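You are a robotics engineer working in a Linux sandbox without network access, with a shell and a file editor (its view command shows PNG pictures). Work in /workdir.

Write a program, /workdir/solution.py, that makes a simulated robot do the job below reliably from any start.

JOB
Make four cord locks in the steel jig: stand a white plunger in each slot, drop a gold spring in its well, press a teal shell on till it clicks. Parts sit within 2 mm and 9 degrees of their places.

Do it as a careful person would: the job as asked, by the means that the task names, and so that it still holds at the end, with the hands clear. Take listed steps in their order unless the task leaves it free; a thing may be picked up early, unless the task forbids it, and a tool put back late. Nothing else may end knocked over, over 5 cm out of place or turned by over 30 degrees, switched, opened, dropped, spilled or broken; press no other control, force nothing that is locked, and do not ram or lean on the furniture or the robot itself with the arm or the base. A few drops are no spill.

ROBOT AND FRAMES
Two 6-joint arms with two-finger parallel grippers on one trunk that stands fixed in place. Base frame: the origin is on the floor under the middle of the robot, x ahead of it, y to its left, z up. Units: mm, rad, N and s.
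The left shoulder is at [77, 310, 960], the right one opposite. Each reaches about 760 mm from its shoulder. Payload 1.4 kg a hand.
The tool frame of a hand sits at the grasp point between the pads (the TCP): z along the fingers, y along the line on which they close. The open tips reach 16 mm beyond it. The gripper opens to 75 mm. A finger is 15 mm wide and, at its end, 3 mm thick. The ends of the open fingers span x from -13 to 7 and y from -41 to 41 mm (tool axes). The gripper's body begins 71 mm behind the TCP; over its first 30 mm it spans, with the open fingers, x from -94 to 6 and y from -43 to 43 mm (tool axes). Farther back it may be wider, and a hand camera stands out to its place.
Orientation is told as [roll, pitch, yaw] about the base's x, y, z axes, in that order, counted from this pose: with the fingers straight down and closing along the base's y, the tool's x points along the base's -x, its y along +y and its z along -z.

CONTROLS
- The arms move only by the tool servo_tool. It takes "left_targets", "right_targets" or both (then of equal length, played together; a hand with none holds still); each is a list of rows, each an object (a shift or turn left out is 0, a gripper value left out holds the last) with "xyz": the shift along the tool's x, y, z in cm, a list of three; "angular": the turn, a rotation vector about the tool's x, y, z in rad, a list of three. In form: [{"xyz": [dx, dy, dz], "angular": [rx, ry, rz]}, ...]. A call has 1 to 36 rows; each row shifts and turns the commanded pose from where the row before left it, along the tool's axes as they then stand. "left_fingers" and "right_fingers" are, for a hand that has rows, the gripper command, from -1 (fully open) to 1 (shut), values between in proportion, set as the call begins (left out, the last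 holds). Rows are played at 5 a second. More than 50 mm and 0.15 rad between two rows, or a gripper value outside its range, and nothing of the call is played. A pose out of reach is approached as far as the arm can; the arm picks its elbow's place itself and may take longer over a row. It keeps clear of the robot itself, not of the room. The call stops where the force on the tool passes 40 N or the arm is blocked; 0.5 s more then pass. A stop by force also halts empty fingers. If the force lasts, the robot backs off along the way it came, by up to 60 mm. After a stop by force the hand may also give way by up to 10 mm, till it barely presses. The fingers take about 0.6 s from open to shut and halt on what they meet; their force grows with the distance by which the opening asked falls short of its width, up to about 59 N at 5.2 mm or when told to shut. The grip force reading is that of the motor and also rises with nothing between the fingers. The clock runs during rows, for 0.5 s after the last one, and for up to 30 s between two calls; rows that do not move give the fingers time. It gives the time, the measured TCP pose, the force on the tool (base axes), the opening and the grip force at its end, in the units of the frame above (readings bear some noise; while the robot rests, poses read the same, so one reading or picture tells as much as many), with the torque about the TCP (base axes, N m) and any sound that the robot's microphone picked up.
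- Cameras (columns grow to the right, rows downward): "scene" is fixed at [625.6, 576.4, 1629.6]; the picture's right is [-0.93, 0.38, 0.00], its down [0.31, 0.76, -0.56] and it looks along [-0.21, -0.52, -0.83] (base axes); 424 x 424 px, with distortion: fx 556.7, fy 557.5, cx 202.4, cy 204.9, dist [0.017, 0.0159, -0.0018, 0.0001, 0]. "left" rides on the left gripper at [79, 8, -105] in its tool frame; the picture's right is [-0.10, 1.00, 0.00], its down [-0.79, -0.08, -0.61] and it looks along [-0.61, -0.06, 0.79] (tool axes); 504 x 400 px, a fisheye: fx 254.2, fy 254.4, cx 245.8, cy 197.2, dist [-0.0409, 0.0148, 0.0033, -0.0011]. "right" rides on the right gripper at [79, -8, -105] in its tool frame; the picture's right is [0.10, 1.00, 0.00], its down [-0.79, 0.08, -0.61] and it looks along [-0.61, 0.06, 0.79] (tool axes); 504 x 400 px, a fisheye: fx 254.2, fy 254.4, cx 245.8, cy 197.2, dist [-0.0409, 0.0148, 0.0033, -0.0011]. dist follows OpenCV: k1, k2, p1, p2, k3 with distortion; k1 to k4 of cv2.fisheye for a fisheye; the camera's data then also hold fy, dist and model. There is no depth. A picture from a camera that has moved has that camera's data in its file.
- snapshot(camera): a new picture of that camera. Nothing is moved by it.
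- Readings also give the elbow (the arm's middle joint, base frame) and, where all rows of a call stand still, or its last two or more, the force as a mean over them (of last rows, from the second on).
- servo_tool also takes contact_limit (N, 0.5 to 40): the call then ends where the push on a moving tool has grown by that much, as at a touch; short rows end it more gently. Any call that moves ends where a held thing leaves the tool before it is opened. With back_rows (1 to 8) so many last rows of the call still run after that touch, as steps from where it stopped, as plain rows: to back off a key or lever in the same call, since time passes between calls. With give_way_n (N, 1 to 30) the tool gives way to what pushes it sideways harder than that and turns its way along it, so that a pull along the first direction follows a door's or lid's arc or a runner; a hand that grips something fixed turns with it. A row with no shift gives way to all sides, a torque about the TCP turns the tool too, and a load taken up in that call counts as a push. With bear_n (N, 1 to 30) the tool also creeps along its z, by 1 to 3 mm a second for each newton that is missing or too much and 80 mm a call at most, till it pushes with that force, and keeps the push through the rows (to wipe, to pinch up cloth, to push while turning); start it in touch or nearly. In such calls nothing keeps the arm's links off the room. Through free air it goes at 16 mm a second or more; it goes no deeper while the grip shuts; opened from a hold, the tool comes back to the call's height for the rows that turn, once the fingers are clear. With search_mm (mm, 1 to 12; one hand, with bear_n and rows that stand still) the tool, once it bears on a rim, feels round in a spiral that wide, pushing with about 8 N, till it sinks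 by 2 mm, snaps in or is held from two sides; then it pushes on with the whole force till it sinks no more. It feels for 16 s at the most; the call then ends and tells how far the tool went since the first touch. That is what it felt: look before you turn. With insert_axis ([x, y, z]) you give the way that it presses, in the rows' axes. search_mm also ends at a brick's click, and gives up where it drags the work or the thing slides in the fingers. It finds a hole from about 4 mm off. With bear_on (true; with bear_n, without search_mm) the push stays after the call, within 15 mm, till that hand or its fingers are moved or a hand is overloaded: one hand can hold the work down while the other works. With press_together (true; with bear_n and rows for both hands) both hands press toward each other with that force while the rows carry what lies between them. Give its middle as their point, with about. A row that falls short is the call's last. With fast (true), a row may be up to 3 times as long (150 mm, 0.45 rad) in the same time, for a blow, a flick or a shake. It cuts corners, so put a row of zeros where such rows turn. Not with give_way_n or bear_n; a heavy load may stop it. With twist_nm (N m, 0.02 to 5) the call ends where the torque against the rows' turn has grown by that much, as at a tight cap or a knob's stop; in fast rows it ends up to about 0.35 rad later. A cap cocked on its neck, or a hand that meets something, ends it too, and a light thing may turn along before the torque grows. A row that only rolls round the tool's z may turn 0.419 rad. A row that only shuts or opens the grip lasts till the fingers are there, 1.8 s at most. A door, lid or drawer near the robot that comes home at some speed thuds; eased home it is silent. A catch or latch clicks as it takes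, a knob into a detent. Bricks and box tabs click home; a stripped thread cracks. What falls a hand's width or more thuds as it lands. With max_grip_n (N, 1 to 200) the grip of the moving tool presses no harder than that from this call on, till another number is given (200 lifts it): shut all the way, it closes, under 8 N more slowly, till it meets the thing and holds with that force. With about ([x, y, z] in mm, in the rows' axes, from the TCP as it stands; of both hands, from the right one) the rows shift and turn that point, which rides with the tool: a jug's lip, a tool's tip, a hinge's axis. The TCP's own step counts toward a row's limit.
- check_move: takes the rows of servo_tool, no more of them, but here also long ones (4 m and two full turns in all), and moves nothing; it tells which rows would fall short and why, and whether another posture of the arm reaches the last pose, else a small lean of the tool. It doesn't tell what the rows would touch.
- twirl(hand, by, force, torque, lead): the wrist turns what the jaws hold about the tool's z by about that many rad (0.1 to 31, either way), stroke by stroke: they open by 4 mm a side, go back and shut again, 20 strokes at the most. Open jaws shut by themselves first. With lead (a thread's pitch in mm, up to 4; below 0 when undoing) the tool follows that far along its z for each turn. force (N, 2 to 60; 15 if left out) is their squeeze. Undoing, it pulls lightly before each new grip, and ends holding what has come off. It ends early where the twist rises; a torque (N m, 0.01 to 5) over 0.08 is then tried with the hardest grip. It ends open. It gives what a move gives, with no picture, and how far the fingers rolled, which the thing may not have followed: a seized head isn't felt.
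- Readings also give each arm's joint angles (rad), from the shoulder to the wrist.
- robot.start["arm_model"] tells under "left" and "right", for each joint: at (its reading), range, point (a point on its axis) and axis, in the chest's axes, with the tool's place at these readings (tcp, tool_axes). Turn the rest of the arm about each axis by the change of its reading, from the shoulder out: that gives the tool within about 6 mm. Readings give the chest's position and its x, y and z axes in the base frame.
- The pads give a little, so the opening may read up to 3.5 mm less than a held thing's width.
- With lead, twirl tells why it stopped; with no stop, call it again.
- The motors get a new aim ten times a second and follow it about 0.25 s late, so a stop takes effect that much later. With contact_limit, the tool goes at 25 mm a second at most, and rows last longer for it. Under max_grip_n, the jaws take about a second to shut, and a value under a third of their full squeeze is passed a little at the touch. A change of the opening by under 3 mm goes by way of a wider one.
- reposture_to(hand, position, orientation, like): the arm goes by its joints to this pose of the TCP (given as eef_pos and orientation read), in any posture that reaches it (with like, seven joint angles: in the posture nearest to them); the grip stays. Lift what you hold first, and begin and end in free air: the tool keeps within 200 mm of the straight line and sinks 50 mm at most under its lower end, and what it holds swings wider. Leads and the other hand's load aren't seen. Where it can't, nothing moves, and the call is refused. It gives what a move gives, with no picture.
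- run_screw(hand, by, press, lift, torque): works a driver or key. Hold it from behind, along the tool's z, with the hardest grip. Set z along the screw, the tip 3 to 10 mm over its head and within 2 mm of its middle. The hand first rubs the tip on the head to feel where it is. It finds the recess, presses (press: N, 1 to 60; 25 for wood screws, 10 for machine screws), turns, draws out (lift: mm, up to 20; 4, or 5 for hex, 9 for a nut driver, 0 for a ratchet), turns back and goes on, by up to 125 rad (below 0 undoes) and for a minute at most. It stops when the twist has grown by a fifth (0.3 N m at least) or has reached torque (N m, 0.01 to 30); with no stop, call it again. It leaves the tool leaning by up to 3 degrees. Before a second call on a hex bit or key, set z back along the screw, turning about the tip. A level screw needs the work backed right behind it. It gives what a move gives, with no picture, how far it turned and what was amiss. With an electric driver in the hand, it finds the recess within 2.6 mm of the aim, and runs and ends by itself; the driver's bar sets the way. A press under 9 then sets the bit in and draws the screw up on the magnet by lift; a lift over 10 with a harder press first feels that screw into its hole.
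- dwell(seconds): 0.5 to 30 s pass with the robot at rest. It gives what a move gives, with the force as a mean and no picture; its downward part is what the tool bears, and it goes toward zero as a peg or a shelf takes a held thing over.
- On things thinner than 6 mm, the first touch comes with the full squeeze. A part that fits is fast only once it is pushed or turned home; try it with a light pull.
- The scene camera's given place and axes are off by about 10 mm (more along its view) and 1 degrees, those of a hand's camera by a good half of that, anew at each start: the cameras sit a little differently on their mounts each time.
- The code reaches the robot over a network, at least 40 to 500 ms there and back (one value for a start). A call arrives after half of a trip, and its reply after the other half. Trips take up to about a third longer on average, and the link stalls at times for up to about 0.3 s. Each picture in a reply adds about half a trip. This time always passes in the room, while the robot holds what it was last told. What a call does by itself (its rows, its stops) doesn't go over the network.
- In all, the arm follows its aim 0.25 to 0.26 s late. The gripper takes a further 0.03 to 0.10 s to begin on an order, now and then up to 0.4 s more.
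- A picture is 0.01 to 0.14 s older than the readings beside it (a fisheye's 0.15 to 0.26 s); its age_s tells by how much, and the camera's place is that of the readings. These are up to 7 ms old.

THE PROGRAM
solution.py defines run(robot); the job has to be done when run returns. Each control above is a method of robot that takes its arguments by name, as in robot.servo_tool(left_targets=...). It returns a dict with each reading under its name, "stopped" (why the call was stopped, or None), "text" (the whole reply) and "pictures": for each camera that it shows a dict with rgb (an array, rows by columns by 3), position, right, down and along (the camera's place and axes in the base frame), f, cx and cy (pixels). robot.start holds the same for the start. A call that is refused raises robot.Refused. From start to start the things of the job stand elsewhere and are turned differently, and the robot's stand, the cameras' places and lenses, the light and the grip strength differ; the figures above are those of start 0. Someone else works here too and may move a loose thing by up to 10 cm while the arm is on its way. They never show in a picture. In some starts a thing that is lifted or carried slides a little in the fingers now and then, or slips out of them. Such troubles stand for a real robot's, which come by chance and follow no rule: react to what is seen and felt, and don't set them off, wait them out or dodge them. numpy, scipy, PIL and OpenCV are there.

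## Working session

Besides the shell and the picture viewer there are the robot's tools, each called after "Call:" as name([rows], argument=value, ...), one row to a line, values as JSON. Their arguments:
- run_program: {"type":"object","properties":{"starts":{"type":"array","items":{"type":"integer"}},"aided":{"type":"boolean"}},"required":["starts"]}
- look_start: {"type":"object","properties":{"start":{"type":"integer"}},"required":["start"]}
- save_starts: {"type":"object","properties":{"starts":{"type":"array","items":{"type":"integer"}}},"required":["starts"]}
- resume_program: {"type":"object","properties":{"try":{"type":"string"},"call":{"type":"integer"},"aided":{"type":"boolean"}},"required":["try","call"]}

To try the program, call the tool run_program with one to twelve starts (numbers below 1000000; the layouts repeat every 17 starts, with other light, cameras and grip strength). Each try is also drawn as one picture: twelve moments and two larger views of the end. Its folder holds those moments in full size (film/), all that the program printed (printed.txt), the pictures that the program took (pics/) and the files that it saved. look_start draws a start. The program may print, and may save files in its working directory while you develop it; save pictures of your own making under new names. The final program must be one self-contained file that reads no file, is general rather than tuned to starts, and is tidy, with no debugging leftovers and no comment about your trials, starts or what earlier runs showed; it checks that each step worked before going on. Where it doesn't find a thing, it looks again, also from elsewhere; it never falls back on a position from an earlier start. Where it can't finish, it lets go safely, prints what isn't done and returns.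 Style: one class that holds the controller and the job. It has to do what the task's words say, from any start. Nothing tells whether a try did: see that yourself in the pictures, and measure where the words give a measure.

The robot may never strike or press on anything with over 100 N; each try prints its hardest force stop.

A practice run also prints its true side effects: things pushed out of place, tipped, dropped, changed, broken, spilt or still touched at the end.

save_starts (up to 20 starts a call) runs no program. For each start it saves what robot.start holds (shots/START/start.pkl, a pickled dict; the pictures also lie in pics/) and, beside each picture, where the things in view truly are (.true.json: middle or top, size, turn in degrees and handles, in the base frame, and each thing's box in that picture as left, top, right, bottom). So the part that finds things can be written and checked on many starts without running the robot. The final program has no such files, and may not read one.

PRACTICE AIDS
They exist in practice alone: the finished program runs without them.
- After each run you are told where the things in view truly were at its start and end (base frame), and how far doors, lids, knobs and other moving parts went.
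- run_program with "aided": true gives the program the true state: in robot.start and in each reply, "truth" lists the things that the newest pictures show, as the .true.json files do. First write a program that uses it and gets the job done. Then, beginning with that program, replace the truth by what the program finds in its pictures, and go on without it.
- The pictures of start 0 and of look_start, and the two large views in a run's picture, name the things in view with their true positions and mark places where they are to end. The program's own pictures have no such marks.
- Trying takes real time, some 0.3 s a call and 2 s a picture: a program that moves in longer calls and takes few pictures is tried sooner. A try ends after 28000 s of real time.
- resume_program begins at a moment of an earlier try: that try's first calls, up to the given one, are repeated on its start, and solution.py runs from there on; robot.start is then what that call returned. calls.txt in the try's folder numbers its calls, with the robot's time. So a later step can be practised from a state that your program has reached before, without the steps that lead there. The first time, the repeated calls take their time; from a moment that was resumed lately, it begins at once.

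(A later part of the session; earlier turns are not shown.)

```bash
cd /workdir; cat src/c_vision.py src/d_filter.py
```

```text
    # ---------------------------------------------------------------- pictures

    def make_view(self, hand, picture):
        read = self.read_pose(hand)
        view = SimpleNamespace(
            hand=hand, image=np.asarray(picture["rgb"], np.float32), read=read, posture=self.posture(hand, read),
            opening=self.reading[hand + "_opening"], focal=np.array([picture["f"], picture["fy"]]),
            centre=np.array([picture["cx"], picture["cy"]]), dist=np.array(picture["dist"]), seen={})
        self.mask_gripper(view)
        return view

    @staticmethod
    def project(view, camera, points):
        """Fisheye pixels of points, for a camera pose in the same frame."""
        local = (points - camera[0]) @ camera[1]
        radius = np.hypot(local[..., 0], local[..., 1]) + 1e-9
        angle = np.arctan2(radius, local[..., 2])
        angle = angle * np.polyval(np.r_[view.dist[::-1], 1.0], angle ** 2)
        return local[..., :2] * (angle / radius)[..., None] * view.focal + view.centre

    @staticmethod
    def rays(view, camera, pixels):
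        plane = (np.asarray(pixels, float) - view.centre) / view.focal
        radius = np.linalg.norm(plane, axis=-1, keepdims=True) + 1e-9
        angle = radius
        for _ in range(6):
            angle = radius / np.polyval(np.r_[view.dist[::-1], 1.0], angle ** 2)
        return np.concatenate([plane / radius * np.sin(angle), np.cos(angle)], -1) @ camera[1].T

    def fill_hull(self, mask, view, camera, points, value=0, margin=0):
        hull = cv2.convexHull(np.round(self.project(view, camera, np.array(points)) * 8).astype(np.int32))
        cv2.fillConvexPoly(mask, hull, value, shift=3)
        if margin:
            cv2.polylines(mask, [hull], True, value, 2 * margin + 1, shift=3)

    def mask_gripper(self, view):
        """Mark the pixels that show the room, not the gripper or the lens's rim."""
        view.free = np.zeros(view.image.shape[:2], np.uint8)
        cv2.circle(view.free, tuple(int(c) for c in view.centre), 262, 1, -1)
        view.free[[0, 1, -2, -1]] = view.free[:, [0, 1, -2, -1]] = 0
        camera = self.arms[view.hand].mount
        backs = {TIP: -6.0, -13.0: -22.0, -55.0: -70.0}
        for sign in (-1, 1):
            for levels in ((TIP, -13.0), (-13.0, -55.0)):
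                corners = [(x, sign * (view.opening / 2 + y), z) for z in levels for x in (7.0, backs[z])
                           for y in (0.0, finger_thickness(z))]
                self.fill_hull(view.free, view, camera, corners, margin=3)
        wide = max(50.0, view.opening / 2 + 26)
        body = [(x, y, z) for x in (8.0, -90.0) for y in np.linspace(-wide, wide, 7) for z in (-54.0, -150.0)]
        self.fill_hull(view.free, view, camera, body, margin=3)
        if held := self.arms[view.hand].held:
            corners = np.mgrid[-0.5:1, -0.5:1, 0:2].reshape(3, -1).T * PARTS[held.name][:3]
            self.fill_hull(view.free, view, camera, held.pose[0] + corners @ held.pose[1].T, margin=3)

    @staticmethod
    def is_free(mask, pixels):
        columns, rows = np.moveaxis(np.round(pixels).astype(int), -1, 0)
        return mask[np.clip(rows, 0, mask.shape[0] - 1), np.clip(columns, 0, mask.shape[1] - 1)] > 0

    def find_edges(self, view, camera, edges, reach):
        """For each edge point, the strongest colour step within reach pixels across the edge."""
        points, tangents, normals = edges
        pixels = self.project(view, camera, points)
        along = unit(self.project(view, camera, points + 0.1 * tangents) - pixels)
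        across = along[:, ::-1] * [1, -1]
        across *= np.sign(((self.project(view, camera, points + 0.1 * normals) - pixels) * across).sum(1))[:, None]
        offsets = np.arange(-reach - 2, reach + 2.01, 0.25)
        line = pixels[:, None] + offsets[:, None] * across[:, None]
        profile = np.mean([sample(view.image, line + a * along[:, None]) for a in (-1.5, -0.5, 0.5, 1.5)], 0)
        slope = 4 * np.linalg.norm(ndimage.gaussian_filter1d(profile, 2.4, axis=1, order=1, mode="nearest"), axis=2)
        peaks = (slope >= np.roll(slope, 1, 1)) & (slope > np.roll(slope, -1, 1)) & (np.abs(offsets) <= reach)
        best = np.argmax(peaks * np.sqrt(slope) * np.exp(-0.5 * (offsets / reach) ** 2), 1)
        rows, index = np.arange(len(best)), np.clip(best, 1, len(offsets) - 2)
        before, peak, after = (slope[rows, index + k] for k in (-1, 0, 1))
        offset = offsets[index] + 0.125 * (before - after) / np.minimum(before - 2 * peak + after, -1e-6)
        return pixels + np.where(best > 0, offset, 0)[:, None] * across, across, np.where(best > 0, peak, 0.0)

    def calibrate_fingers(self, views):
        """Place a hand's camera relative to its fingertips, from pictures at different openings."""
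        arm = self.arms[views[0].hand]
        levels = np.r_[np.arange(12.0, -11, -2), np.arange(-17.0, -48, -4)]
        models = []
        for view in views:
            points, tangents, normals = [], [], []
            for sign in (-1, 1):
                for z in levels:
                    points.append((7.0, sign * (view.opening / 2 + finger_thickness(z)), z))
                    tangents.append((0.0, sign * (finger_thickness(z + 1) - finger_thickness(z)), 1.0))
                    normals.append((0.0, sign, 0.0))
                points += [(5.5, sign * (view.opening / 2 + 0.9), TIP)] * 3
                tangents += [(0.0, 1.0, 0.0)] * 3
                normals += [(1.0, 0.0, 1.0)] * 3
            models.append([np.array(part, float) for part in (points, tangents, normals)])

        def mount(change):
            return turn(change[3:]) @ (arm.mount[0] + change[:3]), turn(change[3:]) @ arm.mount[1]

        steps = np.arange(-15.0, 15.1, 1.0)
        shifts = np.stack(np.meshgrid(steps, steps, steps[::2]), -1).reshape(-1, 3) @ arm.mount[1].T
        score = -np.linalg.norm(shifts, axis=1) * 0.002
        for view, (points, tangents, _) in zip(views, models):
            along = self.project(view, arm.mount, points + tangents) - self.project(view, arm.mount, points)
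            angle = 2 * np.arctan2(along[:, 0], -along[:, 1])
            field = sample(edge_field(view.image, 1.0), self.project(view, arm.mount, points - shifts[:, None]))
            score = score + (field[..., 0] * np.cos(angle) + field[..., 1] * np.sin(angle)).mean(1) / len(views)
        change, prior = np.r_[shifts[np.argmax(score)], 0, 0, 0], np.diag(1 / np.repeat([8.0, 0.008], 3) ** 2)
        for reach in (4, 3, 2, 2):
            marks = [self.find_edges(view, mount(change), model, reach) for view, model in zip(views, models)]
            strength = np.concatenate([np.minimum(mark[2] / 15, 1) ** 2 for mark in marks])

            def misses(value):
                return np.concatenate([((self.project(view, mount(value), model[0]) - mark[0]) * mark[1]).sum(1)
                                       for view, model, mark in zip(views, models, marks)])

            for _ in range(3):
                miss = misses(change)
                slopes = np.stack([(misses(change + h) - miss) / h.sum() for h in np.diag([.01] * 3 + [1e-4] * 3)], 1)
                weighted = slopes.T * strength / (1 + (miss / (reach / 4)) ** 2) ** 2 / 0.5 ** 2
                change = change - np.linalg.solve(weighted @ slopes + prior, weighted @ miss + prior @ change)
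        if np.mean((np.abs(misses(change)) < 0.8) & (strength > 0.1)) < 0.55:
            return False
        arm.mount = mount(change)
        for view in views:
            self.mask_gripper(view)
        return True

    # ---------------------------------------------------------------- filter

    def drift(self, view):
        """Forget the part of the arm's error that holds only near the last look."""
        arm, index = self.arms[view.hand], ARM_STATE[view.hand][16:]
        way = distance(view.read, arm.last_view.read) if arm.last_view else np.inf
        keep = 0.9 * np.exp(-way / 80)
        self.state[index] *= keep
        self.spread[index] *= keep
        self.spread[:, index] *= keep
        self.spread[index, index] += (1 - keep ** 2) * ARM_SPREAD[16:] ** 2
        view.followed, arm.last_view = arm.last_view.matched if way < 40 else set(), view

    def camera_on(self, view, name, state):
        """The camera's pose in a fixture's frame."""
        return relative(self.camera_at(view.hand, view.posture, state), self.fixture_pose(name, state))

    def standing(self, name):
        """Lower and upper corners of the parts that stand in a fixture, in its frame."""
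        if name == "jig":
            items = [(kind, slot, SEATED[kind]) for slot in range(4) for kind in list(PARTS)[:self.stages[slot]]]
        else:
            items = [(name, pocket, -PARTS[name][3]) for pocket in self.stock[name]]
        half = {kind: np.array([size[0] / 2 + 1.5, size[1] / 2 + 1.5, 0]) for kind, size in PARTS.items()}
        return [(np.r_[FIXTURES[name][3][index], foot] - half[kind],
                 np.r_[FIXTURES[name][3][index], foot + PARTS[kind][2]] + half[kind]) for kind, index, foot in items]

    def visible_edges(self, view, name, camera):
        """A fixture's edges that the camera can see, with each point's weight and share in the edge biases."""
        length, width, height, seats = FIXTURES[name]
        points, tangents, normals = outline(length, width)
        face = view.focal[0] * height * ((camera[0] - points) * normals).sum(1) / ((camera[0] - points) ** 2).sum(1)
        thin = (face > 0.3) & (face < 5) & (name != "jig")
        top, foot = ~thin, thin | (face >= 5)
        parts = [(points[top], tangents[top], normals[top]), (points[foot] - height * UP, tangents[foot], normals[foot])]
        if name == "jig":
            points, tangents, normals = outline(*SLOT, step=2.0)
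            for rim in (points + np.r_[seat, 0] for seat in seats):
                near = (unit(camera[0] - rim) * normals).sum(1) > 0.3
                parts.append((rim[near], tangents[near], normals[near]))
        edges = [np.concatenate([part[k] for part in parts]) for k in range(3)]
        kind = np.concatenate([np.full(len(part[0]), min(k, 2)) for k, part in enumerate(parts)])
        sides = np.c_[edges[2][:, :2] > 0, edges[2][:, :2] < 0]
        biases = np.hstack([np.c_[kind == k, sides * (kind == k)[:, None]] * np.repeat(EDGE_BIAS[k], [1, 4]) for k in range(3)])
        sight = camera[0] - edges[0]
        away = np.linalg.norm(sight, axis=1)
        shown = self.is_free(view.free, self.project(view, camera, edges[0])) & (away < SIGHT)
        for corners in self.standing(name):
            enter, leave = np.sort((np.array(corners)[:, None] - edges[0]) / (sight + 1e-9), 0)
            shown &= np.maximum(enter.max(1), 0) > leave.min(1)
        weight = np.array(EDGE_WEIGHT)[kind] * np.minimum(1, 200 / away) ** 2
        return [part[shown] for part in edges], weight[shown], biases[shown]

    def fit(self, view, name, guess=None):
        """How well a fixture's edges match a picture, and the filter's state and spread that follow from them."""
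        index = np.r_[ARM_STATE[view.hand], FIXTURE_STATE[name], TABLE_STATE]
        state = self.state.copy()
        if guess is not None:
            state[index[-4:]] = guess

        def twist(value):
            position, axes = relative(self.camera_on(view, name, value), base)
            return np.r_[position, turn_of(axes)]

        def misses(value):
            camera = base[0] + base[1] @ value[:3], base[1] @ turn(value[3:6])
            return ((self.project(view, camera, edges[0]) - marks) * across).sum(1) + biases @ value[6:]

        for reach in (7, 5, 3, 2, 2):
            base = self.camera_on(view, name, state)
            edges, weight, biases = self.visible_edges(view, name, base)
            if len(weight) < 30:
                return 0.0, None
            marks, across, strength = self.find_edges(view, base, edges, reach)
            value = np.zeros(6 + biases.shape[1])
            one, lift = np.eye(len(value)), np.zeros((len(value), len(state)))
            lift[:6, index] = np.stack([twist(state + 1e-4 * h) for h in np.eye(len(state))[index]], 1) / 1e-4
            expected, spread = lift @ (self.state - state), lift @ self.spread @ lift.T
            spread[6:, 6:] = one[6:, 6:]
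            for scale in (reach / 2, reach / 4, reach / 5):
                miss = misses(value)
                slopes = np.c_[np.stack([misses(value + h) - miss for h in 1e-4 * one[:6]], 1) / 1e-4, biases]
                weighted = slopes.T * weight * np.minimum(strength / 8, 1) ** 2 / (1 + (miss / scale) ** 2) ** 2 / 0.6 ** 2
                information = weighted @ slopes
                pull = np.linalg.solve(one + information @ spread, weighted @ (slopes @ (value - expected) - miss))
                value = expected + spread @ pull
            state = self.state + self.spread @ lift.T @ pull
        hits, ends = (np.abs(misses(value)) < 0.9) & (strength > 2.5), edges[2][:, 0] != 0
        credit = 0.25 * (name in view.followed)
        match = min(((weight * hits)[side].sum() + credit) / (weight[side].sum() + 0.3) for side in (ends, ~ends))
        surprise = np.sqrt(pull @ spread @ pull)
        view.seen[name] = match, surprise, misses(value), weight, strength, value[6:], biases
        gain = self.spread @ lift.T
        after = self.spread - gain @ np.linalg.solve(one + information @ spread, information) @ gain.T
        return match - 0.1 * max(0.0, surprise - 4), (state, (after + after.T) / 2)

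    def accept(self, fit, needed):
        if fit[0] >= needed:
            self.state, self.spread = fit[1]
        return fit[0] >= needed
```

```bash
cd /workdir; cat src/e_search.py src/f_motion.py
```

```text
    # ---------------------------------------------------------------- finding the fixtures

    def search(self, view, name, anywhere):
        """Likely values of a fixture's x, y, yaw and the table's height, the best first."""
        length, width, height, seats = FIXTURES[name]
        eye = (camera := self.camera_at(view.hand, view.posture, self.state))[0]
        level, known = self.state[TABLE_STATE] + height, self.state[FIXTURE_STATE[name]]
        middle, span, cell = (eye[:2], SIGHT, 2.0) if anywhere else (known[:2], 150.0, 1.0)
        steps = np.arange(-span, span + 1, cell)
        ground = np.stack(np.broadcast_arrays(middle[0] + steps, middle[1] + steps[:, None], level), -1)
        pixels = self.project(view, camera, ground)
        shown = self.is_free(view.free, pixels) & (np.linalg.norm(ground - eye, axis=-1) < SIGHT)
        flat = sample(view.image, pixels)
        field = edge_field(flat, 0.8) * shown[..., None]
        busy = cv2.blur(np.linalg.norm(field, axis=-1), (int(10 / cell),) * 2)
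        plain = (np.ptp(flat, axis=-1) < 0.4 * flat.max(-1) + 8) & shown
        sides, ends = outline(length, width, step=length / 12), outline(length, width, step=width / 8)
        points, normals = (np.vstack([sides[k][sides[2][:, 0] == 0], ends[k][ends[2][:, 0] != 0]]) for k in (0, 2))
        marks = np.vstack([points[:, :2], seats, 0.5 * np.add(seats[:-1], seats[1:])]) @ [1, 1j]
        facing, count = (normals[:, :2] @ [1, 1j]) ** 2, len(points)

        def scores(trials, blur):
            layers = np.dstack([cv2.GaussianBlur(field, (0, 0), blur / cell) * (1 + blur / 3), busy, shown])
            spin = np.exp(1j * trials[:, 2:3])
            spots = (trials[:, :1] + 1j * trials[:, 1:2] + marks * spin * trials[:, 3:] + span * (1 + 1j)) / cell
            values = sample(layers.astype(np.float32), np.stack([spots.real, spots.imag], -1))
            edge = ((values[:, :count, 0] - 1j * values[:, :count, 1]) * facing * spin ** 2).real
            texture = values[:, count:count + 4, 2].mean(1) - values[:, count + 4:, 2].mean(1)
            return np.minimum(edge, 0.8).sum(1) / (values[:, :count, 3].sum(1) + 0.2 * count) + 0.4 * texture

        random, guesses = np.random.default_rng(0), []
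        if anywhere:
            inside = (cv2.blur(np.float32(plain), (13, 13)) > 0.6) & (cv2.blur(busy, (25, 25)) > 0.1)
            centres = (ground[..., :2] - middle)[::2, ::2][inside[::2, ::2]]
            batches = [np.c_[centres, np.tile([yaw, 1.0], (len(centres), 1))] for yaw in np.arange(0, np.pi, 0.07)]
        else:
            batches = [random.normal([0, 0, known[2], 1], [10, 10, 0.05, 0.025], (4000, 4))]
        if not len(batches[0]):
            return []
        trials, score = np.vstack(batches), np.concatenate([scores(batch, 3.0) for batch in batches])
        for _ in range(4 if anywhere else 1):
            best = trials[np.argmax(score)]
            score[np.linalg.norm(trials[:, :2] - best[:2], axis=1) < 25] = -1
            for blur in (2.5, 1.8, 1.2, 0.8):
                nearby = random.normal(best, blur * np.array([1, 1, 0.012, 0.012]), (600, 4))
                value = scores(nearby, blur)
                best = nearby[np.argsort(value)[-5:]].mean(0)
            centre = eye + (np.r_[middle + best[:2], level] - eye) / best[3]
            guesses.append((value.max(), np.r_[centre[:2], best[2], centre[2] - height]))
        return [guess for value, guess in sorted(guesses, key=lambda item: -item[0]) if value > (0.6 if anywhere else 0.4)]

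    def stocked(self, view, name, index, state):
        """Whether a holder's pocket shows its part; None where the pocket is not in view."""
        length, width, height, depth = PARTS[name]
        seat, camera = np.r_[FIXTURES[name][3][index], 0.0], self.camera_on(view, name, state)
        body = np.mgrid[-0.35:0.36:0.1, -0.3:0.31:0.3, 0.5:1.01:0.25].reshape(3, -1).T * [length, width, height - depth]
        pixels = self.project(view, camera, seat + body)
        if not self.is_free(view.free, pixels).all():
            return None
        plate = sample(view.image, self.project(view, camera, seat + outline(length + 12, width + 16)[0]))
        return np.mean(part_colour(name, sample(view.image, pixels), np.median(plate, 0))) > 0.15

    def discover(self, view, name):
        """Look for a fixture all over a picture."""
        index = FIXTURE_STATE[name]
        for guess in self.search(view, name, anywhere=True):
            before = self.state.copy(), self.spread.copy()
            state = self.state.copy()
            state[np.r_[index, TABLE_STATE]] = guess
            if name != "jig":
                stock = [self.stocked(view, name, pocket, state) for pocket in self.stock[name]]
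                if stock.count(True) < 0.6 * len(stock):
                    continue
            self.spread[index] = self.spread[:, index] = 0
            self.state[index] = guess[:3]
            if name in self.found:
                self.state[index[2]] += np.pi * np.round((before[0][index[2]] - guess[2]) / np.pi)
            self.loosen(name, 40.0, 0.3)
            if self.accept(self.fit(view, name, np.r_[self.state[index], guess[3]]), 0.7):
                self.found.add(name)
                return True
            self.state, self.spread = before
        return False

    def track(self, view, name, first):
        """Measure a known fixture where it is expected; the first in a picture is also sought close by."""
        fits = [self.fit(view, name)]
        if first and fits[0][0] < 0.85:
            fits += [self.fit(view, name, guess) for guess in self.search(view, name, anywhere=False)]
        return self.accept(max(fits, key=lambda fit: fit[0]), 0.6 if first else 0.8)

    def measure(self, view, target=None):
        """Measure the known fixtures in a picture, the target first, and seek the others."""
        self.drift(view)
        shown = {name: self.visible_edges(view, name, self.camera_on(view, name, self.state))[1].sum() for name in self.found}
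        view.matched = set()
        for name in sorted(shown, key=lambda name: (name != target, -shown[name])):
            if shown[name] > (4 if name == target else 12) and self.track(view, name, not view.matched):
                view.matched.add(name)
        view.matched |= {name for name in FIXTURES if name not in self.found and self.discover(view, name)}
        return view

    def snap(self, hand):
        return self.make_view(hand, self.robot.snapshot(camera=hand)["pictures"][hand])

    def look(self, hand, target=None):
        return self.measure(self.snap(hand), target)

    # ---------------------------------------------------------------- motion

    def play(self, hand, poses, opening=None, rest=1, **options):
        """Lead a hand through read poses, then let it rest."""
        arm, rows = self.arms[hand], []
        for before, after in zip([arm.command] + poses, poses):
            shift, axes = relative(after, before)
            rows.append({"xyz": (shift / 10).tolist(), "angular": turn_of(axes).tolist()})
        options[hand + "_targets"] = rows + [{"xyz": [0.0, 0.0, 0.0]}] * rest
        if opening is not None:
            options[hand + "_fingers"] = float(np.clip(1 - 2 * opening / MAX_OPENING, -1, 1))
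        self.reading = self.robot.servo_tool(**options)
        arm.command = poses[-1] if poses else arm.command
        if self.reading["stopped"] or distance(arm.command, self.read_pose(hand)) > 35:
            arm.command = self.read_pose(hand)
        if self.reading["stopped"]:
            raise Setback(f"the {hand} arm was stopped: {self.reading['stopped']}")

    def route(self, hand, goal, step=40.0):
        """Read poses from the last command to a goal: straight if near, else by the joints."""
        arm, start = self.arms[hand], self.arms[hand].command
        first, last = self.solve(hand, start)[0], self.solve(hand, goal)[0]
        swing, shift = turn_of(start[1].T @ goal[1]), goal[0] - start[0]
        count = int(max(np.linalg.norm(shift) / step, np.linalg.norm(swing) / 0.12)) + 1
        if np.abs(last - first).max() < 0.3 or np.linalg.norm(shift[:2]) < 30 and np.linalg.norm(swing) < 0.3:
            return [(start[0] + shift * part, start[1] @ turn(swing * part)) for part in np.arange(1, count + 1) / count]
        parts = np.linspace(0, 1, 200)
        poses = [self.chain(arm, first + (last - first) * part)[0] for part in parts[:-1]] + [goal]
        for part, pose in zip(parts, poses):
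            pose[0][2] = start[0][2] + part * shift[2]
        effort = np.cumsum([max(np.linalg.norm(a[0] - b[0]) / step, np.linalg.norm(turn_of(a[1].T @ b[1])) / 0.12)
                            for a, b in zip(poses, poses[1:])])
        marks = np.linspace(0, effort[-1], int(effort[-1]) + 2)[1:]
        return [poses[1 + min(np.searchsorted(effort, mark), len(effort) - 1)] for mark in marks]

    def go(self, hand, true, step=40.0, **options):
        """Move to a true pose."""
        goal = self.read_for(hand, true)
        if self.solve(hand, goal)[1] < -0.02:
            raise Setback(f"a pose is out of the {hand} arm's reach")
        poses = self.route(hand, goal, step)
        while len(poses) > 32:
            self.play(hand, poses[:24], rest=0)
            poses = poses[24:]
        self.play(hand, poses, **options)

    def shift(self, hand, vector, step=5.0, **options):
        """Shift a hand's command along a straight line."""
        position, axes = self.arms[hand].command
        count = int(np.linalg.norm(vector) / step) + 1
        self.play(hand, [(position + vector * k / count, axes) for k in range(1, count + 1)], **options)

    def steer(self, hand, true, gain=1.0, step=5.0):
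        """Shift the command by what the tool lacks of a true pose."""
        arm, goal = self.arms[hand], self.read_for(hand, true)
        position = arm.command[0] + gain * (goal[0] - self.read_pose(hand)[0])
        self.play(hand, self.route(hand, (position, goal[1]), step), rest=0)

    def miss(self, hand, true):
        """How far the tool is from a true pose; its height counts little."""
        return np.linalg.norm((true[0] - self.true_pose(hand)[0]) * [1, 1, 0.3])

    def align(self, hand, name, target, tolerance):
        """Bring the tool to a pose that moves with a fixture, against the joints' friction."""
        for _ in range(3):
            for _ in range(6):
                if self.miss(hand, target()) > tolerance:
                    self.steer(hand, target(), gain=0.7)
            view = self.watch(hand, name)
            if self.miss(hand, target()) < tolerance + 0.25:
                break
        return view

    def watch(self, hand, name):
        """Look at a fixture from close by."""
        for _ in range(2):
            view = self.look(hand, name)
            if name in view.matched:
                return view
        raise Setback(f"the {name} fixture is not where it was")

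    def overhead(self, hand, true):
        """The pose at travelling height over a true pose, drawn in as far as the reach requires."""
        position = np.r_[true[0][:2], self.state[TABLE_STATE] + TRAVEL]
        inward = unit((self.arms[hand].upright[0] - position) * [1, 1, 0])
        for _ in range(30):
            if self.solve(hand, self.read_for(hand, (position, true[1])))[1] > 0.02:
                break
            position = position + 3 * inward
        return position, true[1]

    def rise(self, hand):
        """Leave a fixture upward."""
        if self.true_pose(hand)[0][2] < self.state[TABLE_STATE] + TRAVEL - 15:
            self.shift(hand, 25 * UP, step=13.0, rest=0)
            self.go(hand, self.overhead(hand, self.true_pose(hand)), rest=0)

    def park(self, hand):
        home = np.array([260.0, 460.0 * SIDE[hand], 980.0]), tool_axes(0.0)
        if distance(home, self.true_pose(hand)) > 80:
            self.rise(hand)
            self.go(hand, home, rest=0)

    def make_room(self, hand):
        for other in HANDS:
            if other != hand:
                self.park(other)
```

```bash
cd /workdir; cat src/g_plan.py src/h_steps.py; cat dev.py x3.py
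```

```text
    # ---------------------------------------------------------------- planning

    def yaw(self, name):
        return self.state[FIXTURE_STATE[name]][2]

    def stance(self, name, grip, fixture, point):
        """The cost and the heading, told from a fixture's yaw, of the best way to hold a part at a point."""
        if name == "spring":
            turns = np.arange(8) * np.pi / 4
        else:
            turns = np.array([0.0, np.pi]) + grip.endwise * np.pi / 2
        costs = []
        for angle in turns:
            pose = grip_pose(point, self.yaw(fixture) + angle, grip.tilt)
            if self.solve(grip.hand, pose)[1] < -0.2:
                costs.append(np.inf)
                continue
            read = self.read_for(grip.hand, pose)
            angles, margin = self.solve(grip.hand, read)
            margin = min(margin, self.solve(grip.hand, raised(read, 25.0))[1])
            costs.append(np.inf if margin < 0 else 3 * max(0.0, 0.12 - margin) + 0.02 * abs(angles[5]))
        return min(costs), turns[np.argmin(costs)]

    def grips(self, name):
        """The ways to hold a part, each with its cost: across its thickness or by its ends, and tilted."""
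        return [SimpleNamespace(hand=hand, endwise=endwise, tilt=tilt, cost=2 * (tilt - TILTS[0]) ** 2 + 0.3 * endwise)
                for hand in HANDS for endwise in (False, True)[:1 if name == "spring" else 2] for tilt in TILTS]

    def plan(self, name, slots):
        """The grip, pocket and slot of the next transfer, so that the remaining ones stay feasible."""
        pockets, height = self.stock[name], GRIP_HEIGHT[name]
        grips = self.grips(name)
        take = np.array([[self.stance(name, grip, name, self.seat(name, pocket, height - PARTS[name][3]))[0]
                          for grip in grips] for pocket in pockets])
        put = np.array([[self.stance(name, grip, "jig", self.seat("jig", slot, height + SEATED[name] + 8))[0]
                         for grip in grips] for slot in slots])
        costs = np.minimum(take[:, None] + put + [grip.cost for grip in grips], 9.0)
        best, count = costs.min(2), min(len(pockets), len(slots))
        pairs = min((list(zip(some, others)) for some in permutations(range(len(pockets)), count)
                     for others in permutations(range(len(slots)), count)),
                    key=lambda pairs: sum(best[pair] ** 2 for pair in pairs))
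        pairs = [pair for pair in pairs if best[pair] < 9]
        if not pairs:
            raise Setback(f"no {name} can be brought to the jig")
        pocket, slot = max(pairs, key=lambda pair: best[pair])
        return grips[np.argmin(costs[pocket, slot])], pockets[pocket], slots[slot]

    # ---------------------------------------------------------------- steps

    def survey(self):
        """Place the cameras relative to the fingers, and find all fixtures from several places."""
        starts = {hand: self.make_view(hand, self.robot.start["pictures"][hand]) for hand in HANDS}
        for hand in HANDS:
            self.make_room(hand)
            views = [starts[hand]]
            for x, y, z, heading in LOOKOUTS:
                self.go(hand, (np.array([x, y * SIDE[hand], z]), tool_axes(heading * SIDE[hand], TILTS[0])), opening=12.0)
                views.append(self.snap(hand))
            if not self.calibrate_fingers(views[:2]) and not self.calibrate_fingers(views[2:]):
                raise Setback(f"the {hand} camera does not show the fingers")
            for view in views:
                self.mask_gripper(view)
                self.measure(view)
        if missing := set(FIXTURES) - self.found:
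            raise Setback(f"not found: {sorted(missing)}")

    def arrive(self, hand, name, target, opening=None):
        """Travel to over a pose at a fixture, and make sure that the fixture is still there."""
        self.rise(hand)
        self.go(hand, self.overhead(hand, target()), opening=opening)
        view = self.look(hand, name)
        if name not in view.matched:
            self.found.discard(name)
            raise Setback(f"the {name} fixture has moved")

    def pick(self, name, grip, pocket):
        """Take a part out of its holder."""
        hand, (length, width, height, depth) = grip.hand, PARTS[name]
        level = GRIP_HEIGHT[name] - depth
        angle = self.stance(name, grip, name, self.seat(name, pocket, level))[1]
        span = length if grip.endwise else width

        def target(over=0.0):
            return grip_pose(self.seat(name, pocket, level + over), self.yaw(name) + angle, grip.tilt)

        self.arrive(hand, name, target, opening=span + 11)
        self.go(hand, target(height - GRIP_HEIGHT[name] + 15))
        self.watch(hand, name)
        self.steer(hand, target(height - GRIP_HEIGHT[name] + 6))
        self.steer(hand, target())
        self.align(hand, name, target, 0.7)
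        self.play(hand, [], opening=0.0, rest=4)
        self.loosen(name, 0.5, 0.005)
        self.watch(hand, name)
        if not span - 3.5 < self.reading[hand + "_opening"] < span + 1.5:
            raise Setback(f"the fingers closed to {self.reading[hand + '_opening']} mm on a {name}")
        position, axes = self.true_pose(hand)
        tilt = np.arctan2(-axes[2, 0], -axes[2, 2])
        foot = axes.T @ (self.seat(name, pocket, 0.8 - depth) - position) * [1, 0, 1]
        upright = tool_axes(0.0, tilt).T @ turn(grip.endwise * np.pi / 2 * UP)
        self.arms[hand].held = SimpleNamespace(name=name, grip=grip, tilt=tilt, pose=(foot, upright))
        self.stock[name].remove(pocket)
        self.shift(hand, 15 * UP)
        self.loosen(name, 0.7, 0.007)
        self.look(hand, name)

    def foot(self, hand):
        """Where the held part's foot is."""
        return compose(self.true_pose(hand), self.arms[hand].held.pose)[0]

    def fit_part(self, hand, slot):
        """Bring the held part to a slot of the jig and fit it there."""
        held = self.arms[hand].held
        name, start = held.name, ENTRY[held.name]
        angle = self.stance(name, held.grip, "jig", self.seat("jig", slot, GRIP_HEIGHT[name] + SEATED[name] + 8))[1]

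        def target(height, offset=(0.0, 0.0)):
            axes = tool_axes(self.yaw("jig") + angle, held.tilt)
            return self.seat("jig", slot, height) + turn(self.yaw("jig") * UP) @ np.r_[offset, 0] - axes @ held.pose[0], axes

        def sunk():
            return self.foot(hand)[2] - self.seat("jig", slot)[2]

        self.arrive(hand, "jig", lambda: target(start))
        self.go(hand, target(start + 20))
        self.watch(hand, "jig")
        self.steer(hand, target(start + 10))
        for offset in PECKS:
            self.steer(hand, target(start + 3, offset))
            self.align(hand, "jig", lambda: target(start + 3, offset), 0.45)
            done = getattr(self, "fit_" + name)(hand, sunk)
            self.loosen("jig", 0.2, 0.002)
            if done:
                break
            self.shift(hand, (start + 7 - sunk() + (self.read_pose(hand)[0] - self.arms[hand].command[0])[2]) * UP)
            self.watch(hand, "jig")
        else:
            raise Setback(f"the {name} does not go in")
        self.play(hand, [], opening=self.reading[hand + "_opening"] + 9, rest=3)
        self.arms[hand].held = None
        self.stages[slot] += 1
        self.shift(hand, 22 * UP)
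        self.look(hand, "jig")

    def lead(self, hand):
        """How far the command lies under the tool."""
        return (self.read_pose(hand)[0] - self.arms[hand].command[0])[2]

    def wiggle(self, hand, sink, radius):
        """Lower the command along a narrow helix."""
        position, axes = self.arms[hand].command
        parts = np.arange(1, 9) / 8
        circle = np.c_[np.cos(4 * np.pi * parts), np.sin(4 * np.pi * parts), 0 * parts] * radius * (parts < 1)[:, None]
        self.play(hand, [(position + offset - sink * part * UP, axes) for part, offset in zip(parts, circle)])

    def relax(self, hand):
        """Take the push off the tool."""
        self.shift(hand, max(0.0, self.lead(hand) - 1.5) * UP, rest=0)

    def fit_plunger(self, hand, sunk):
        """Lower a plunger into its slot and push it to the bottom."""
        self.shift(hand, -(sunk() + 6.5 - self.lead(hand)) * UP, step=2.5)
        if sunk() > -2.5:
            self.wiggle(hand, 2.0, 2.0)
        self.watch(hand, "jig")
        if sunk() > -2.0:
            return False
        self.wiggle(hand, sunk() + 11.5 - self.lead(hand), 1.0)
        self.watch(hand, "jig")
        if sunk() > SEATED["plunger"] + 1.5:
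            return False
        self.relax(hand)
        return True

    def fit_spring(self, hand, sunk):
        """Lower a spring into the plunger's well, from where it drops the rest of the way."""
        self.shift(hand, -(sunk() - ENTRY["spring"] + 7.5 - self.lead(hand)) * UP, step=2.0)
        if sunk() > ENTRY["spring"] - 3.5:
            self.wiggle(hand, 1.0, 1.5)
        self.watch(hand, "jig")
        return sunk() < ENTRY["spring"] - 3.5

    def fit_shell(self, hand, sunk):
        """Slide a shell over plunger and spring, and press until it clicks."""
        for _ in range(12):
            self.shift(hand, -3.0 * UP, step=2.0)
            if self.reading.get("heard"):
                self.relax(hand)
                return True
            if self.lead(hand) > (7 if sunk() > 6 else 13):
                break
        self.watch(hand, "jig")
        return False

    # ---------------------------------------------------------------- the job

    def assemble(self):
        self.survey()
        for stage, name in enumerate(PARTS):
            while (slots := [slot for slot in range(4) if self.stages[slot] == stage]) and self.stock[name]:
                try:
                    grip, pocket, slot = self.plan(name, slots)
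                except Setback as setback:
                    print(setback)
                    break
                self.make_room(grip.hand)
                self.pick(name, grip, pocket)
                self.fit_part(grip.hand, slot)
        for hand in HANDS:
            self.park(hand)

import pickle, time, traceback, copy
np.set_printoptions(suppress=True, linewidth=220, precision=2)
NM={'plunger':'white plunger','spring':'gold spring','shell':'teal shell'}
class Rec:
    def __init__(s, robot):
        s.r = robot; s.start = robot.start; s.Refused = robot.Refused; s.log = [('start', {}, robot.start)]; s.truth = robot.start.get('truth'); s.fix = {}
        s.note(robot.start)
    def note(s, r):
        if r.get('truth'):
            s.truth = r['truth']
            for t in s.truth:
                if 'holder' in t['name'] or 'jig' in t['name']:
                    o = s.fix.get(t['name'])
                    if o and np.linalg.norm(np.subtract(o['centre'], t['centre'])) > 4: print('!!! MOVED', t['name'], o['centre'], o['yaw'], t['centre'], t['yaw'])
                    s.fix[t['name']] = t
    def __getattr__(s, name):
        def f(**k):
            r = getattr(s.r, name)(**k); q = dict(r); q['pictures'] = {c: {a: b for a, b in p.items() if a != 'rgb'} for c, p in (r.get('pictures') or {}).items()}
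            s.log.append((name, k, q)); s.note(r)
            if name != 'snapshot':
                h = k.get('hand') or ('left' if 'left_targets' in k else 'right')
                print('   ', len(s.log) - 1, h[0], 't', r['time_s'], r[h + '_eef_pos'], 'F', r[h + '_contact_force'], 'op', r[h + '_opening'], r[h + '_grip_force'], r['stopped'] or '', r.get('heard') or '')
            return r
        return f
    def near(s, p, d=15):
        return [(t['name'][-6:], t['centre'], t['yaw'], t['tilt']) for t in s.truth or [] if t['name'] in NM.values() and np.linalg.norm(np.array(t['centre'])[:2] - p[:2]) < d]
class Dev(CordLockJob):
    def make_view(s, *a):
        v = CordLockJob.make_view(s, *a); v.n = len(s.robot.log) - 1; return v
    def world(s, fx, pose):
        F = s.robot.fix.get('steel jig' if fx == 'jig' else fx + ' holder')
        if not F: return None
        y = np.radians(F['yaw']); y += np.pi * np.round((s.yaw(fx) - y) / np.pi)
        return compose((np.r_[F['centre'][:2], 740 + FIXTURES[fx][2]], turn(y * UP)), relative(pose, s.fixture_pose(fx)))
    def measure(s, v, target=None):
        t0 = time.process_time(); CordLockJob.measure(s, v, target); hand = v.hand; a = s.arms[hand]; tool = s.true_pose(hand, v.read); msg = ''
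        if a.held and target in s.found:
            nm = a.held.name; c = compose(compose(tool, a.held.pose), (np.array([0, 0, PARTS[nm][2] / 2]), np.eye(3))); w = s.world(target, c)
            T = [t for t in s.robot.truth or [] if t['name'] == NM[nm]]
            msg = f'foot {relative(compose(tool, a.held.pose), s.fixture_pose(target))[0]}'
            if w and T:
                t = min(T, key=lambda t: np.linalg.norm(w[0] - t['centre'])); e = w[0] - t['centre']; hd = unit((tool[1] @ [-1, 0, 0]) * [1, 1, 0])
                msg += f" ERR {nm} {np.array([e @ hd, e @ np.cross(UP, hd), e[2]])} true {t['centre']} {t['yaw']} {t['tilt']}"
        elif target == 'jig': msg = str(s.robot.near(tool[0], 20))
        print('  look', v.n, hand[0], target, ' '.join(f"{n[:3]}{'' if n in v.matched else '!'}:{m[0]:.2f}/{m[1]:.1f}" for n, m in v.seen.items()), f'{time.process_time()-t0:.1f}s', msg)
        s.notes.append(('look', v.n, hand, s.state.copy(), a.mount, a.command, s.spread.copy(), copy.deepcopy((s.stages, s.stock, a.held, s.found))))
        return v
    def plan(s, *a):
        t0 = time.process_time(); p = CordLockJob.plan(s, *a); print('PLAN', a, p, f'{time.process_time()-t0:.1f}s'); return p
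def run(robot):
    r = Rec(robot); J = Dev(r); J.notes = []
    try: go(J, r)
    except Exception: print(traceback.format_exc())
    finally:
        print('END stages', J.stages, 'calls', len(r.log))
        pickle.dump(r.log, open('log.pkl', 'wb')); pickle.dump(J.notes, open('notes.pkl', 'wb'))
def go(J,r): J.assemble()
```

```bash
cd /workdir; cat off.py; cat v4.py; grep -l MOVED runs/009_*/printed.txt; grep MOVED runs/009_*/printed.txt | head -20; for s in 2 3 4 7 9; do echo == $s; grep -E "look|Setback" runs/009_start$s/printed.txt | tail -6 | cut -c1-230; done
```

```text
import pickle, json, numpy as np, cv2, time
from types import SimpleNamespace
import job
from job import *
np.set_printoptions(suppress=True,linewidth=200,precision=2)
def save(name,im): cv2.imwrite(name,np.clip(im,0,255).astype(np.uint8)[...,::-1])
def mk(st): return CordLockJob(SimpleNamespace(start=st))
def logviews(path):
    L=pickle.load(open(path,'rb')); J=mk(L[0][2]); out={}
    for i,(n,k,r) in enumerate(L):
        if 'left_eef_pos' in r: J.reading=r
        if n=='snapshot' and k['camera']!='scene': out[i]=J.make_view(k['camera'],r['pictures'][k['camera']])
    return J,out,L
def grid(ims,cols):
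    ims=list(ims); h=max(i.shape[0] for i in ims); w=max(i.shape[1] for i in ims)
    ims=[np.pad(i,((0,h-i.shape[0]),(0,w-i.shape[1]),(0,0))) for i in ims]
    while len(ims)%cols: ims.append(ims[0]*0)
    return np.vstack([np.hstack(ims[i:i+cols]) for i in range(0,len(ims),cols)])
class Run:
    def __init__(s,name):
        import glob
        s.dir=glob.glob(f'runs/{name}*')[0]; s.L=pickle.load(open(s.dir+'/log.pkl','rb')); s.N={}
        for n in pickle.load(open(s.dir+'/notes.pkl','rb')):
            if n[0]=='look': s.N[n[1]]=n
        s.J=mk(s.L[0][2])
    def view(s,i):
        J=s.J; n=s.N[i]; J.reading=next(r for _,_,r in s.L[i::-1] if 'left_eef_pos' in r); J.state=n[3].copy(); J.arms[n[2]].mount=n[4]
        v=J.make_view(n[2],s.L[i][2]['pictures'][n[2]]); v.cam=J.camera_at(v.hand,v.posture,J.state); v.truth=s.L[i][2].get('truth'); v.tool=J.true_pose(v.hand); v.n=i; return v
def crop(v,box=(190,90,320,220),k=5,gamma=0.8):
    im=cv2.resize(v.image[box[1]:box[3],box[0]:box[2]],None,fx=k,fy=k,interpolation=cv2.INTER_CUBIC); im=np.ascontiguousarray(255*(np.clip(im,0,255)/255)**gamma)
    cv2.putText(im,str(getattr(v,'n','')),(3,15),0,0.5,(255,255,0))
    def draw(P,col=(255,0,0),cam=None,r=1):
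        for u in (CordLockJob.project(v,cam or v.cam,np.array(P,float).reshape(-1,3))+0.5-box[:2])*k-0.5: cv2.circle(im,(int(round(u[0])),int(round(u[1]))),r,col,-1)
    return im,draw
def boxpts(L,W,H,step=1.5):
    o=outline(L+4,W+4,step)[0]*[L/(L+4),W/(W+4),1]; c=np.array([(a*L/2,b*W/2,z) for a in (-1,1) for b in (-1,1) for z in np.arange(0,H,step)])
    return np.vstack([o,o+H*UP,c])
def overlay(R,i,box=(100,0,400,260),k=2,hold=None):
    J=R.J; v=R.view(i); im,d=crop(v,box,k)
    for s in range(4): d(J.seat('jig',s)+outline(*SLOT,3)[0]@J.fixture_pose('jig')[1].T)
    for n in FIXTURES:
        p,A=J.fixture_pose(n); d(p+outline(*FIXTURES[n][:2])[0]@A.T)
        if n!='jig': d([J.seat(n,s,PARTS[n][2]-PARTS[n][3]) for s in range(4)],(255,0,255))
    d([v.tool[0]+v.tool[1]@[7,s*v.opening/2,z] for s in (-1,1) for z in range(-10,17,4)],(0,255,255))
    return im
# replay with the current code, draw overlays of chosen looks
from ev import *
import ev
I=list(map(int,sys.argv[2].split(','))); box=tuple(map(int,sys.argv[3].split(','))) if len(sys.argv)>3 else (100,0,400,260); k=float(sys.argv[4]) if len(sys.argv)>4 else 2
d=glob.glob(f'runs/{sys.argv[1]}*')[0]; L=pickle.load(open(d+'/log.pkl','rb')); ids=[i for i,(n,_,_) in enumerate(L) if n=='snapshot']; ims=[]; cnt=[-2]
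old=CordLockJob.look
def look(J,*a,**kw):
    v=old(J,*a,**kw); c=cnt[0]; cnt[0]+=1
    if c>=0 and ids[c] in I:
        v.n=ids[c]; v.cam=J.camera_at(v.hand,v.posture,J.state); im,d=crop(v,box,k)
        for n in FIXTURES:
            cam=J.camera_on(v,n,J.state); e,w,_=J.visible_edges(v,n,cam)
            if len(w)<5: continue
            m,ac,st=J.find_edges(v,cam,e,3); d(e[0],cam=cam)
            for u in (m[st>2.5]+0.5-box[:2])*k-0.5: cv2.circle(im,(int(round(u[0])),int(round(u[1]))),1,(0,255,0),-1)
            if n in v.seen: print(v.n,n,v.seen[n][:2],v.seen[n][5])
        a=J.arms[v.hand]
        if a.held: p=compose(J.true_pose(v.hand),a.held.pose); d(p[0]+boxpts(*PARTS[a.held.name][:3],2)@p[1].T,(0,0,255)); print(v.n,a.held.pose[0],np.degrees(turn_of(a.held.pose[1])))
        ims.append(im)
        if len(ims)==len(I): save('pics/m.png',grid(ims,min(3,len(ims)))); sys.exit()
    return v
CordLockJob.look=look
replay(sys.argv[1])
== 2
  look 71 l jig jig:0.94/0.8 spr:0.97/0.6 0.2s foot [-24.67   0.82  83.23] ERR plunger [-0.43  0.13  1.33] true [414.0, -35.0, 852.0] -91.0 1
  look 73 l jig jig:0.87/0.6 spr:0.96/0.7 0.1s foot [-23.31   1.07  22.41] ERR plunger [-0.7  -0.09  1.51] true [414.0, -34.0, 791.0] -91.0 0
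  look 80 l jig jig!:0.31/1.3 spr:0.99/1.3 0.2s foot [-22.75  -0.67   1.6 ] ERR plunger [-0.26 -0.33  0.7 ] true [416.0, -33.0, 771.0] -91.0 0
  look 81 l jig jig!:0.00/0.9 spr:0.99/0.6 0.2s foot [-22.66  -0.7    1.63] ERR plunger [-0.35 -0.3   0.73] true [416.0, -33.0, 771.0] -91.0 0
    raise Setback(f"the {name} fixture is not where it was")
<run_path>.Setback: the jig fixture is not where it was
== 3
  look 35 l jig jig:0.96/1.2 spr:0.93/0.6 she:0.96/1.7 0.2s foot [-21.74  -2.29  82.46] ERR plunger [-0.24  0.16 -1.44] true [367.0, 18.0, 854.0] 89.0 1
  look 37 l jig jig:0.65/1.4 spr:0.95/1.4 0.2s foot [-24.35  -1.52  19.9 ] ERR plunger [ 0.4 -0.5 -1. ] true [367.0, 16.0, 791.0] 89.0 0
  look 46 l jig jig!:0.19/1.2 spr:0.91/1.1 0.2s foot [-22.7   -0.51   2.03] ERR plunger [-0.27 -0.54 -0.87] true [366.0, 17.0, 773.0] 89.0 0
  look 47 l jig jig!:0.00/1.3 spr:0.93/0.3 0.2s foot [-22.67  -0.56   2.06] ERR plunger [-0.31 -0.49 -0.84] true [366.0, 17.0, 773.0] 89.0 0
    raise Setback(f"the {name} fixture is not where it was")
<run_path>.Setback: the jig fixture is not where it was
== 4
  look 109 l jig jig:0.95/1.0 plu:0.97/1.3 spr:0.95/0.4 0.2s foot [-22.25   0.85  82.86] ERR plunger [-0.77  0.97  0.96] true [247.0, 232.0, 852.0] -87.0 0
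  look 111 l jig jig:0.90/1.3 plu:0.93/1.1 spr:0.96/0.5 0.2s foot [-21.37   0.86  19.48] ERR plunger [-0.64  0.94  0.58] true [247.0, 233.0, 789.0] -87.0 0
  look 116 l jig jig!:0.31/1.4 plu:1.00/1.1 spr:0.91/0.5 0.3s foot [-22.87   0.71   2.23] ERR plunger [-0.12  1.15  0.33] true [247.0, 232.0, 772.0] -87.0 0
  look 117 l jig jig!:0.00/1.0 plu:0.99/0.6 spr:0.91/0.5 0.2s foot [-22.85   0.75   2.23] ERR plunger [-0.14  1.11  0.33] true [247.0, 232.0, 772.0] -87.0 0
    raise Setback(f"the {name} fixture is not where it was")
<run_path>.Setback: the jig fixture is not where it was
== 7
  look 166 l jig jig:0.94/0.7 spr:0.94/0.4 0.1s foot [-23.28  -0.81  83.03] ERR plunger [-0.78  0.77  0.13] true [365.0, 16.0, 853.0] -91.0 0
  look 168 l jig jig:0.87/0.9 spr:0.96/0.8 0.1s foot [-22.44  -0.22  22.2 ] ERR plunger [-0.57  0.22  0.3 ] true [365.0, 17.0, 792.0] -91.0 0
  look 177 l jig jig!:0.11/1.0 spr:0.99/1.3 0.2s foot [-22.44  -0.27   2.71] ERR plunger [-0.55  0.26 -0.19] true [365.0, 17.0, 773.0] -91.0 0
  look 178 l jig jig!:0.00/0.6 spr:0.99/0.6 0.3s foot [-22.38  -0.33   2.73] ERR plunger [-0.62  0.33 -0.17] true [365.0, 17.0, 773.0] -91.0 0
    raise Setback(f"the {name} fixture is not where it was")
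<run_path>.Setback: the jig fixture is not where it was
== 9
  look 80 l jig jig:0.96/1.0 spr:0.96/0.7 0.1s foot [-70.47   1.31  22.94] ERR plunger [ 0.45 -0.29  0.04] true [364.0, -30.0, 793.0] -90.0 0
  look 84 l jig jig:0.98/1.7 spr:0.99/0.8 0.1s foot [-68.75  -0.53   2.01] ERR plunger [-0.24  0.57  0.11] true [365.0, -29.0, 772.0] -90.0 0
  look 91 l jig jig!:0.59/1.5 spr:0.99/1.4 0.3s foot [-68.72  -0.17   2.78] ERR plunger [ 0.74  0.21 -0.12] true [365.0, -28.0, 773.0] -90.0 0
  look 92 l jig jig!:0.00/1.1 spr:0.99/1.2 0.3s foot [-68.38  -0.04   2.71] ERR plunger [ 0.41  0.08 -0.19] true [365.0, -28.0, 773.0] -90.0 0
    raise Setback(f"the {name} fixture is not where it was")
<run_path>.Setback: the jig fixture is not where it was
```

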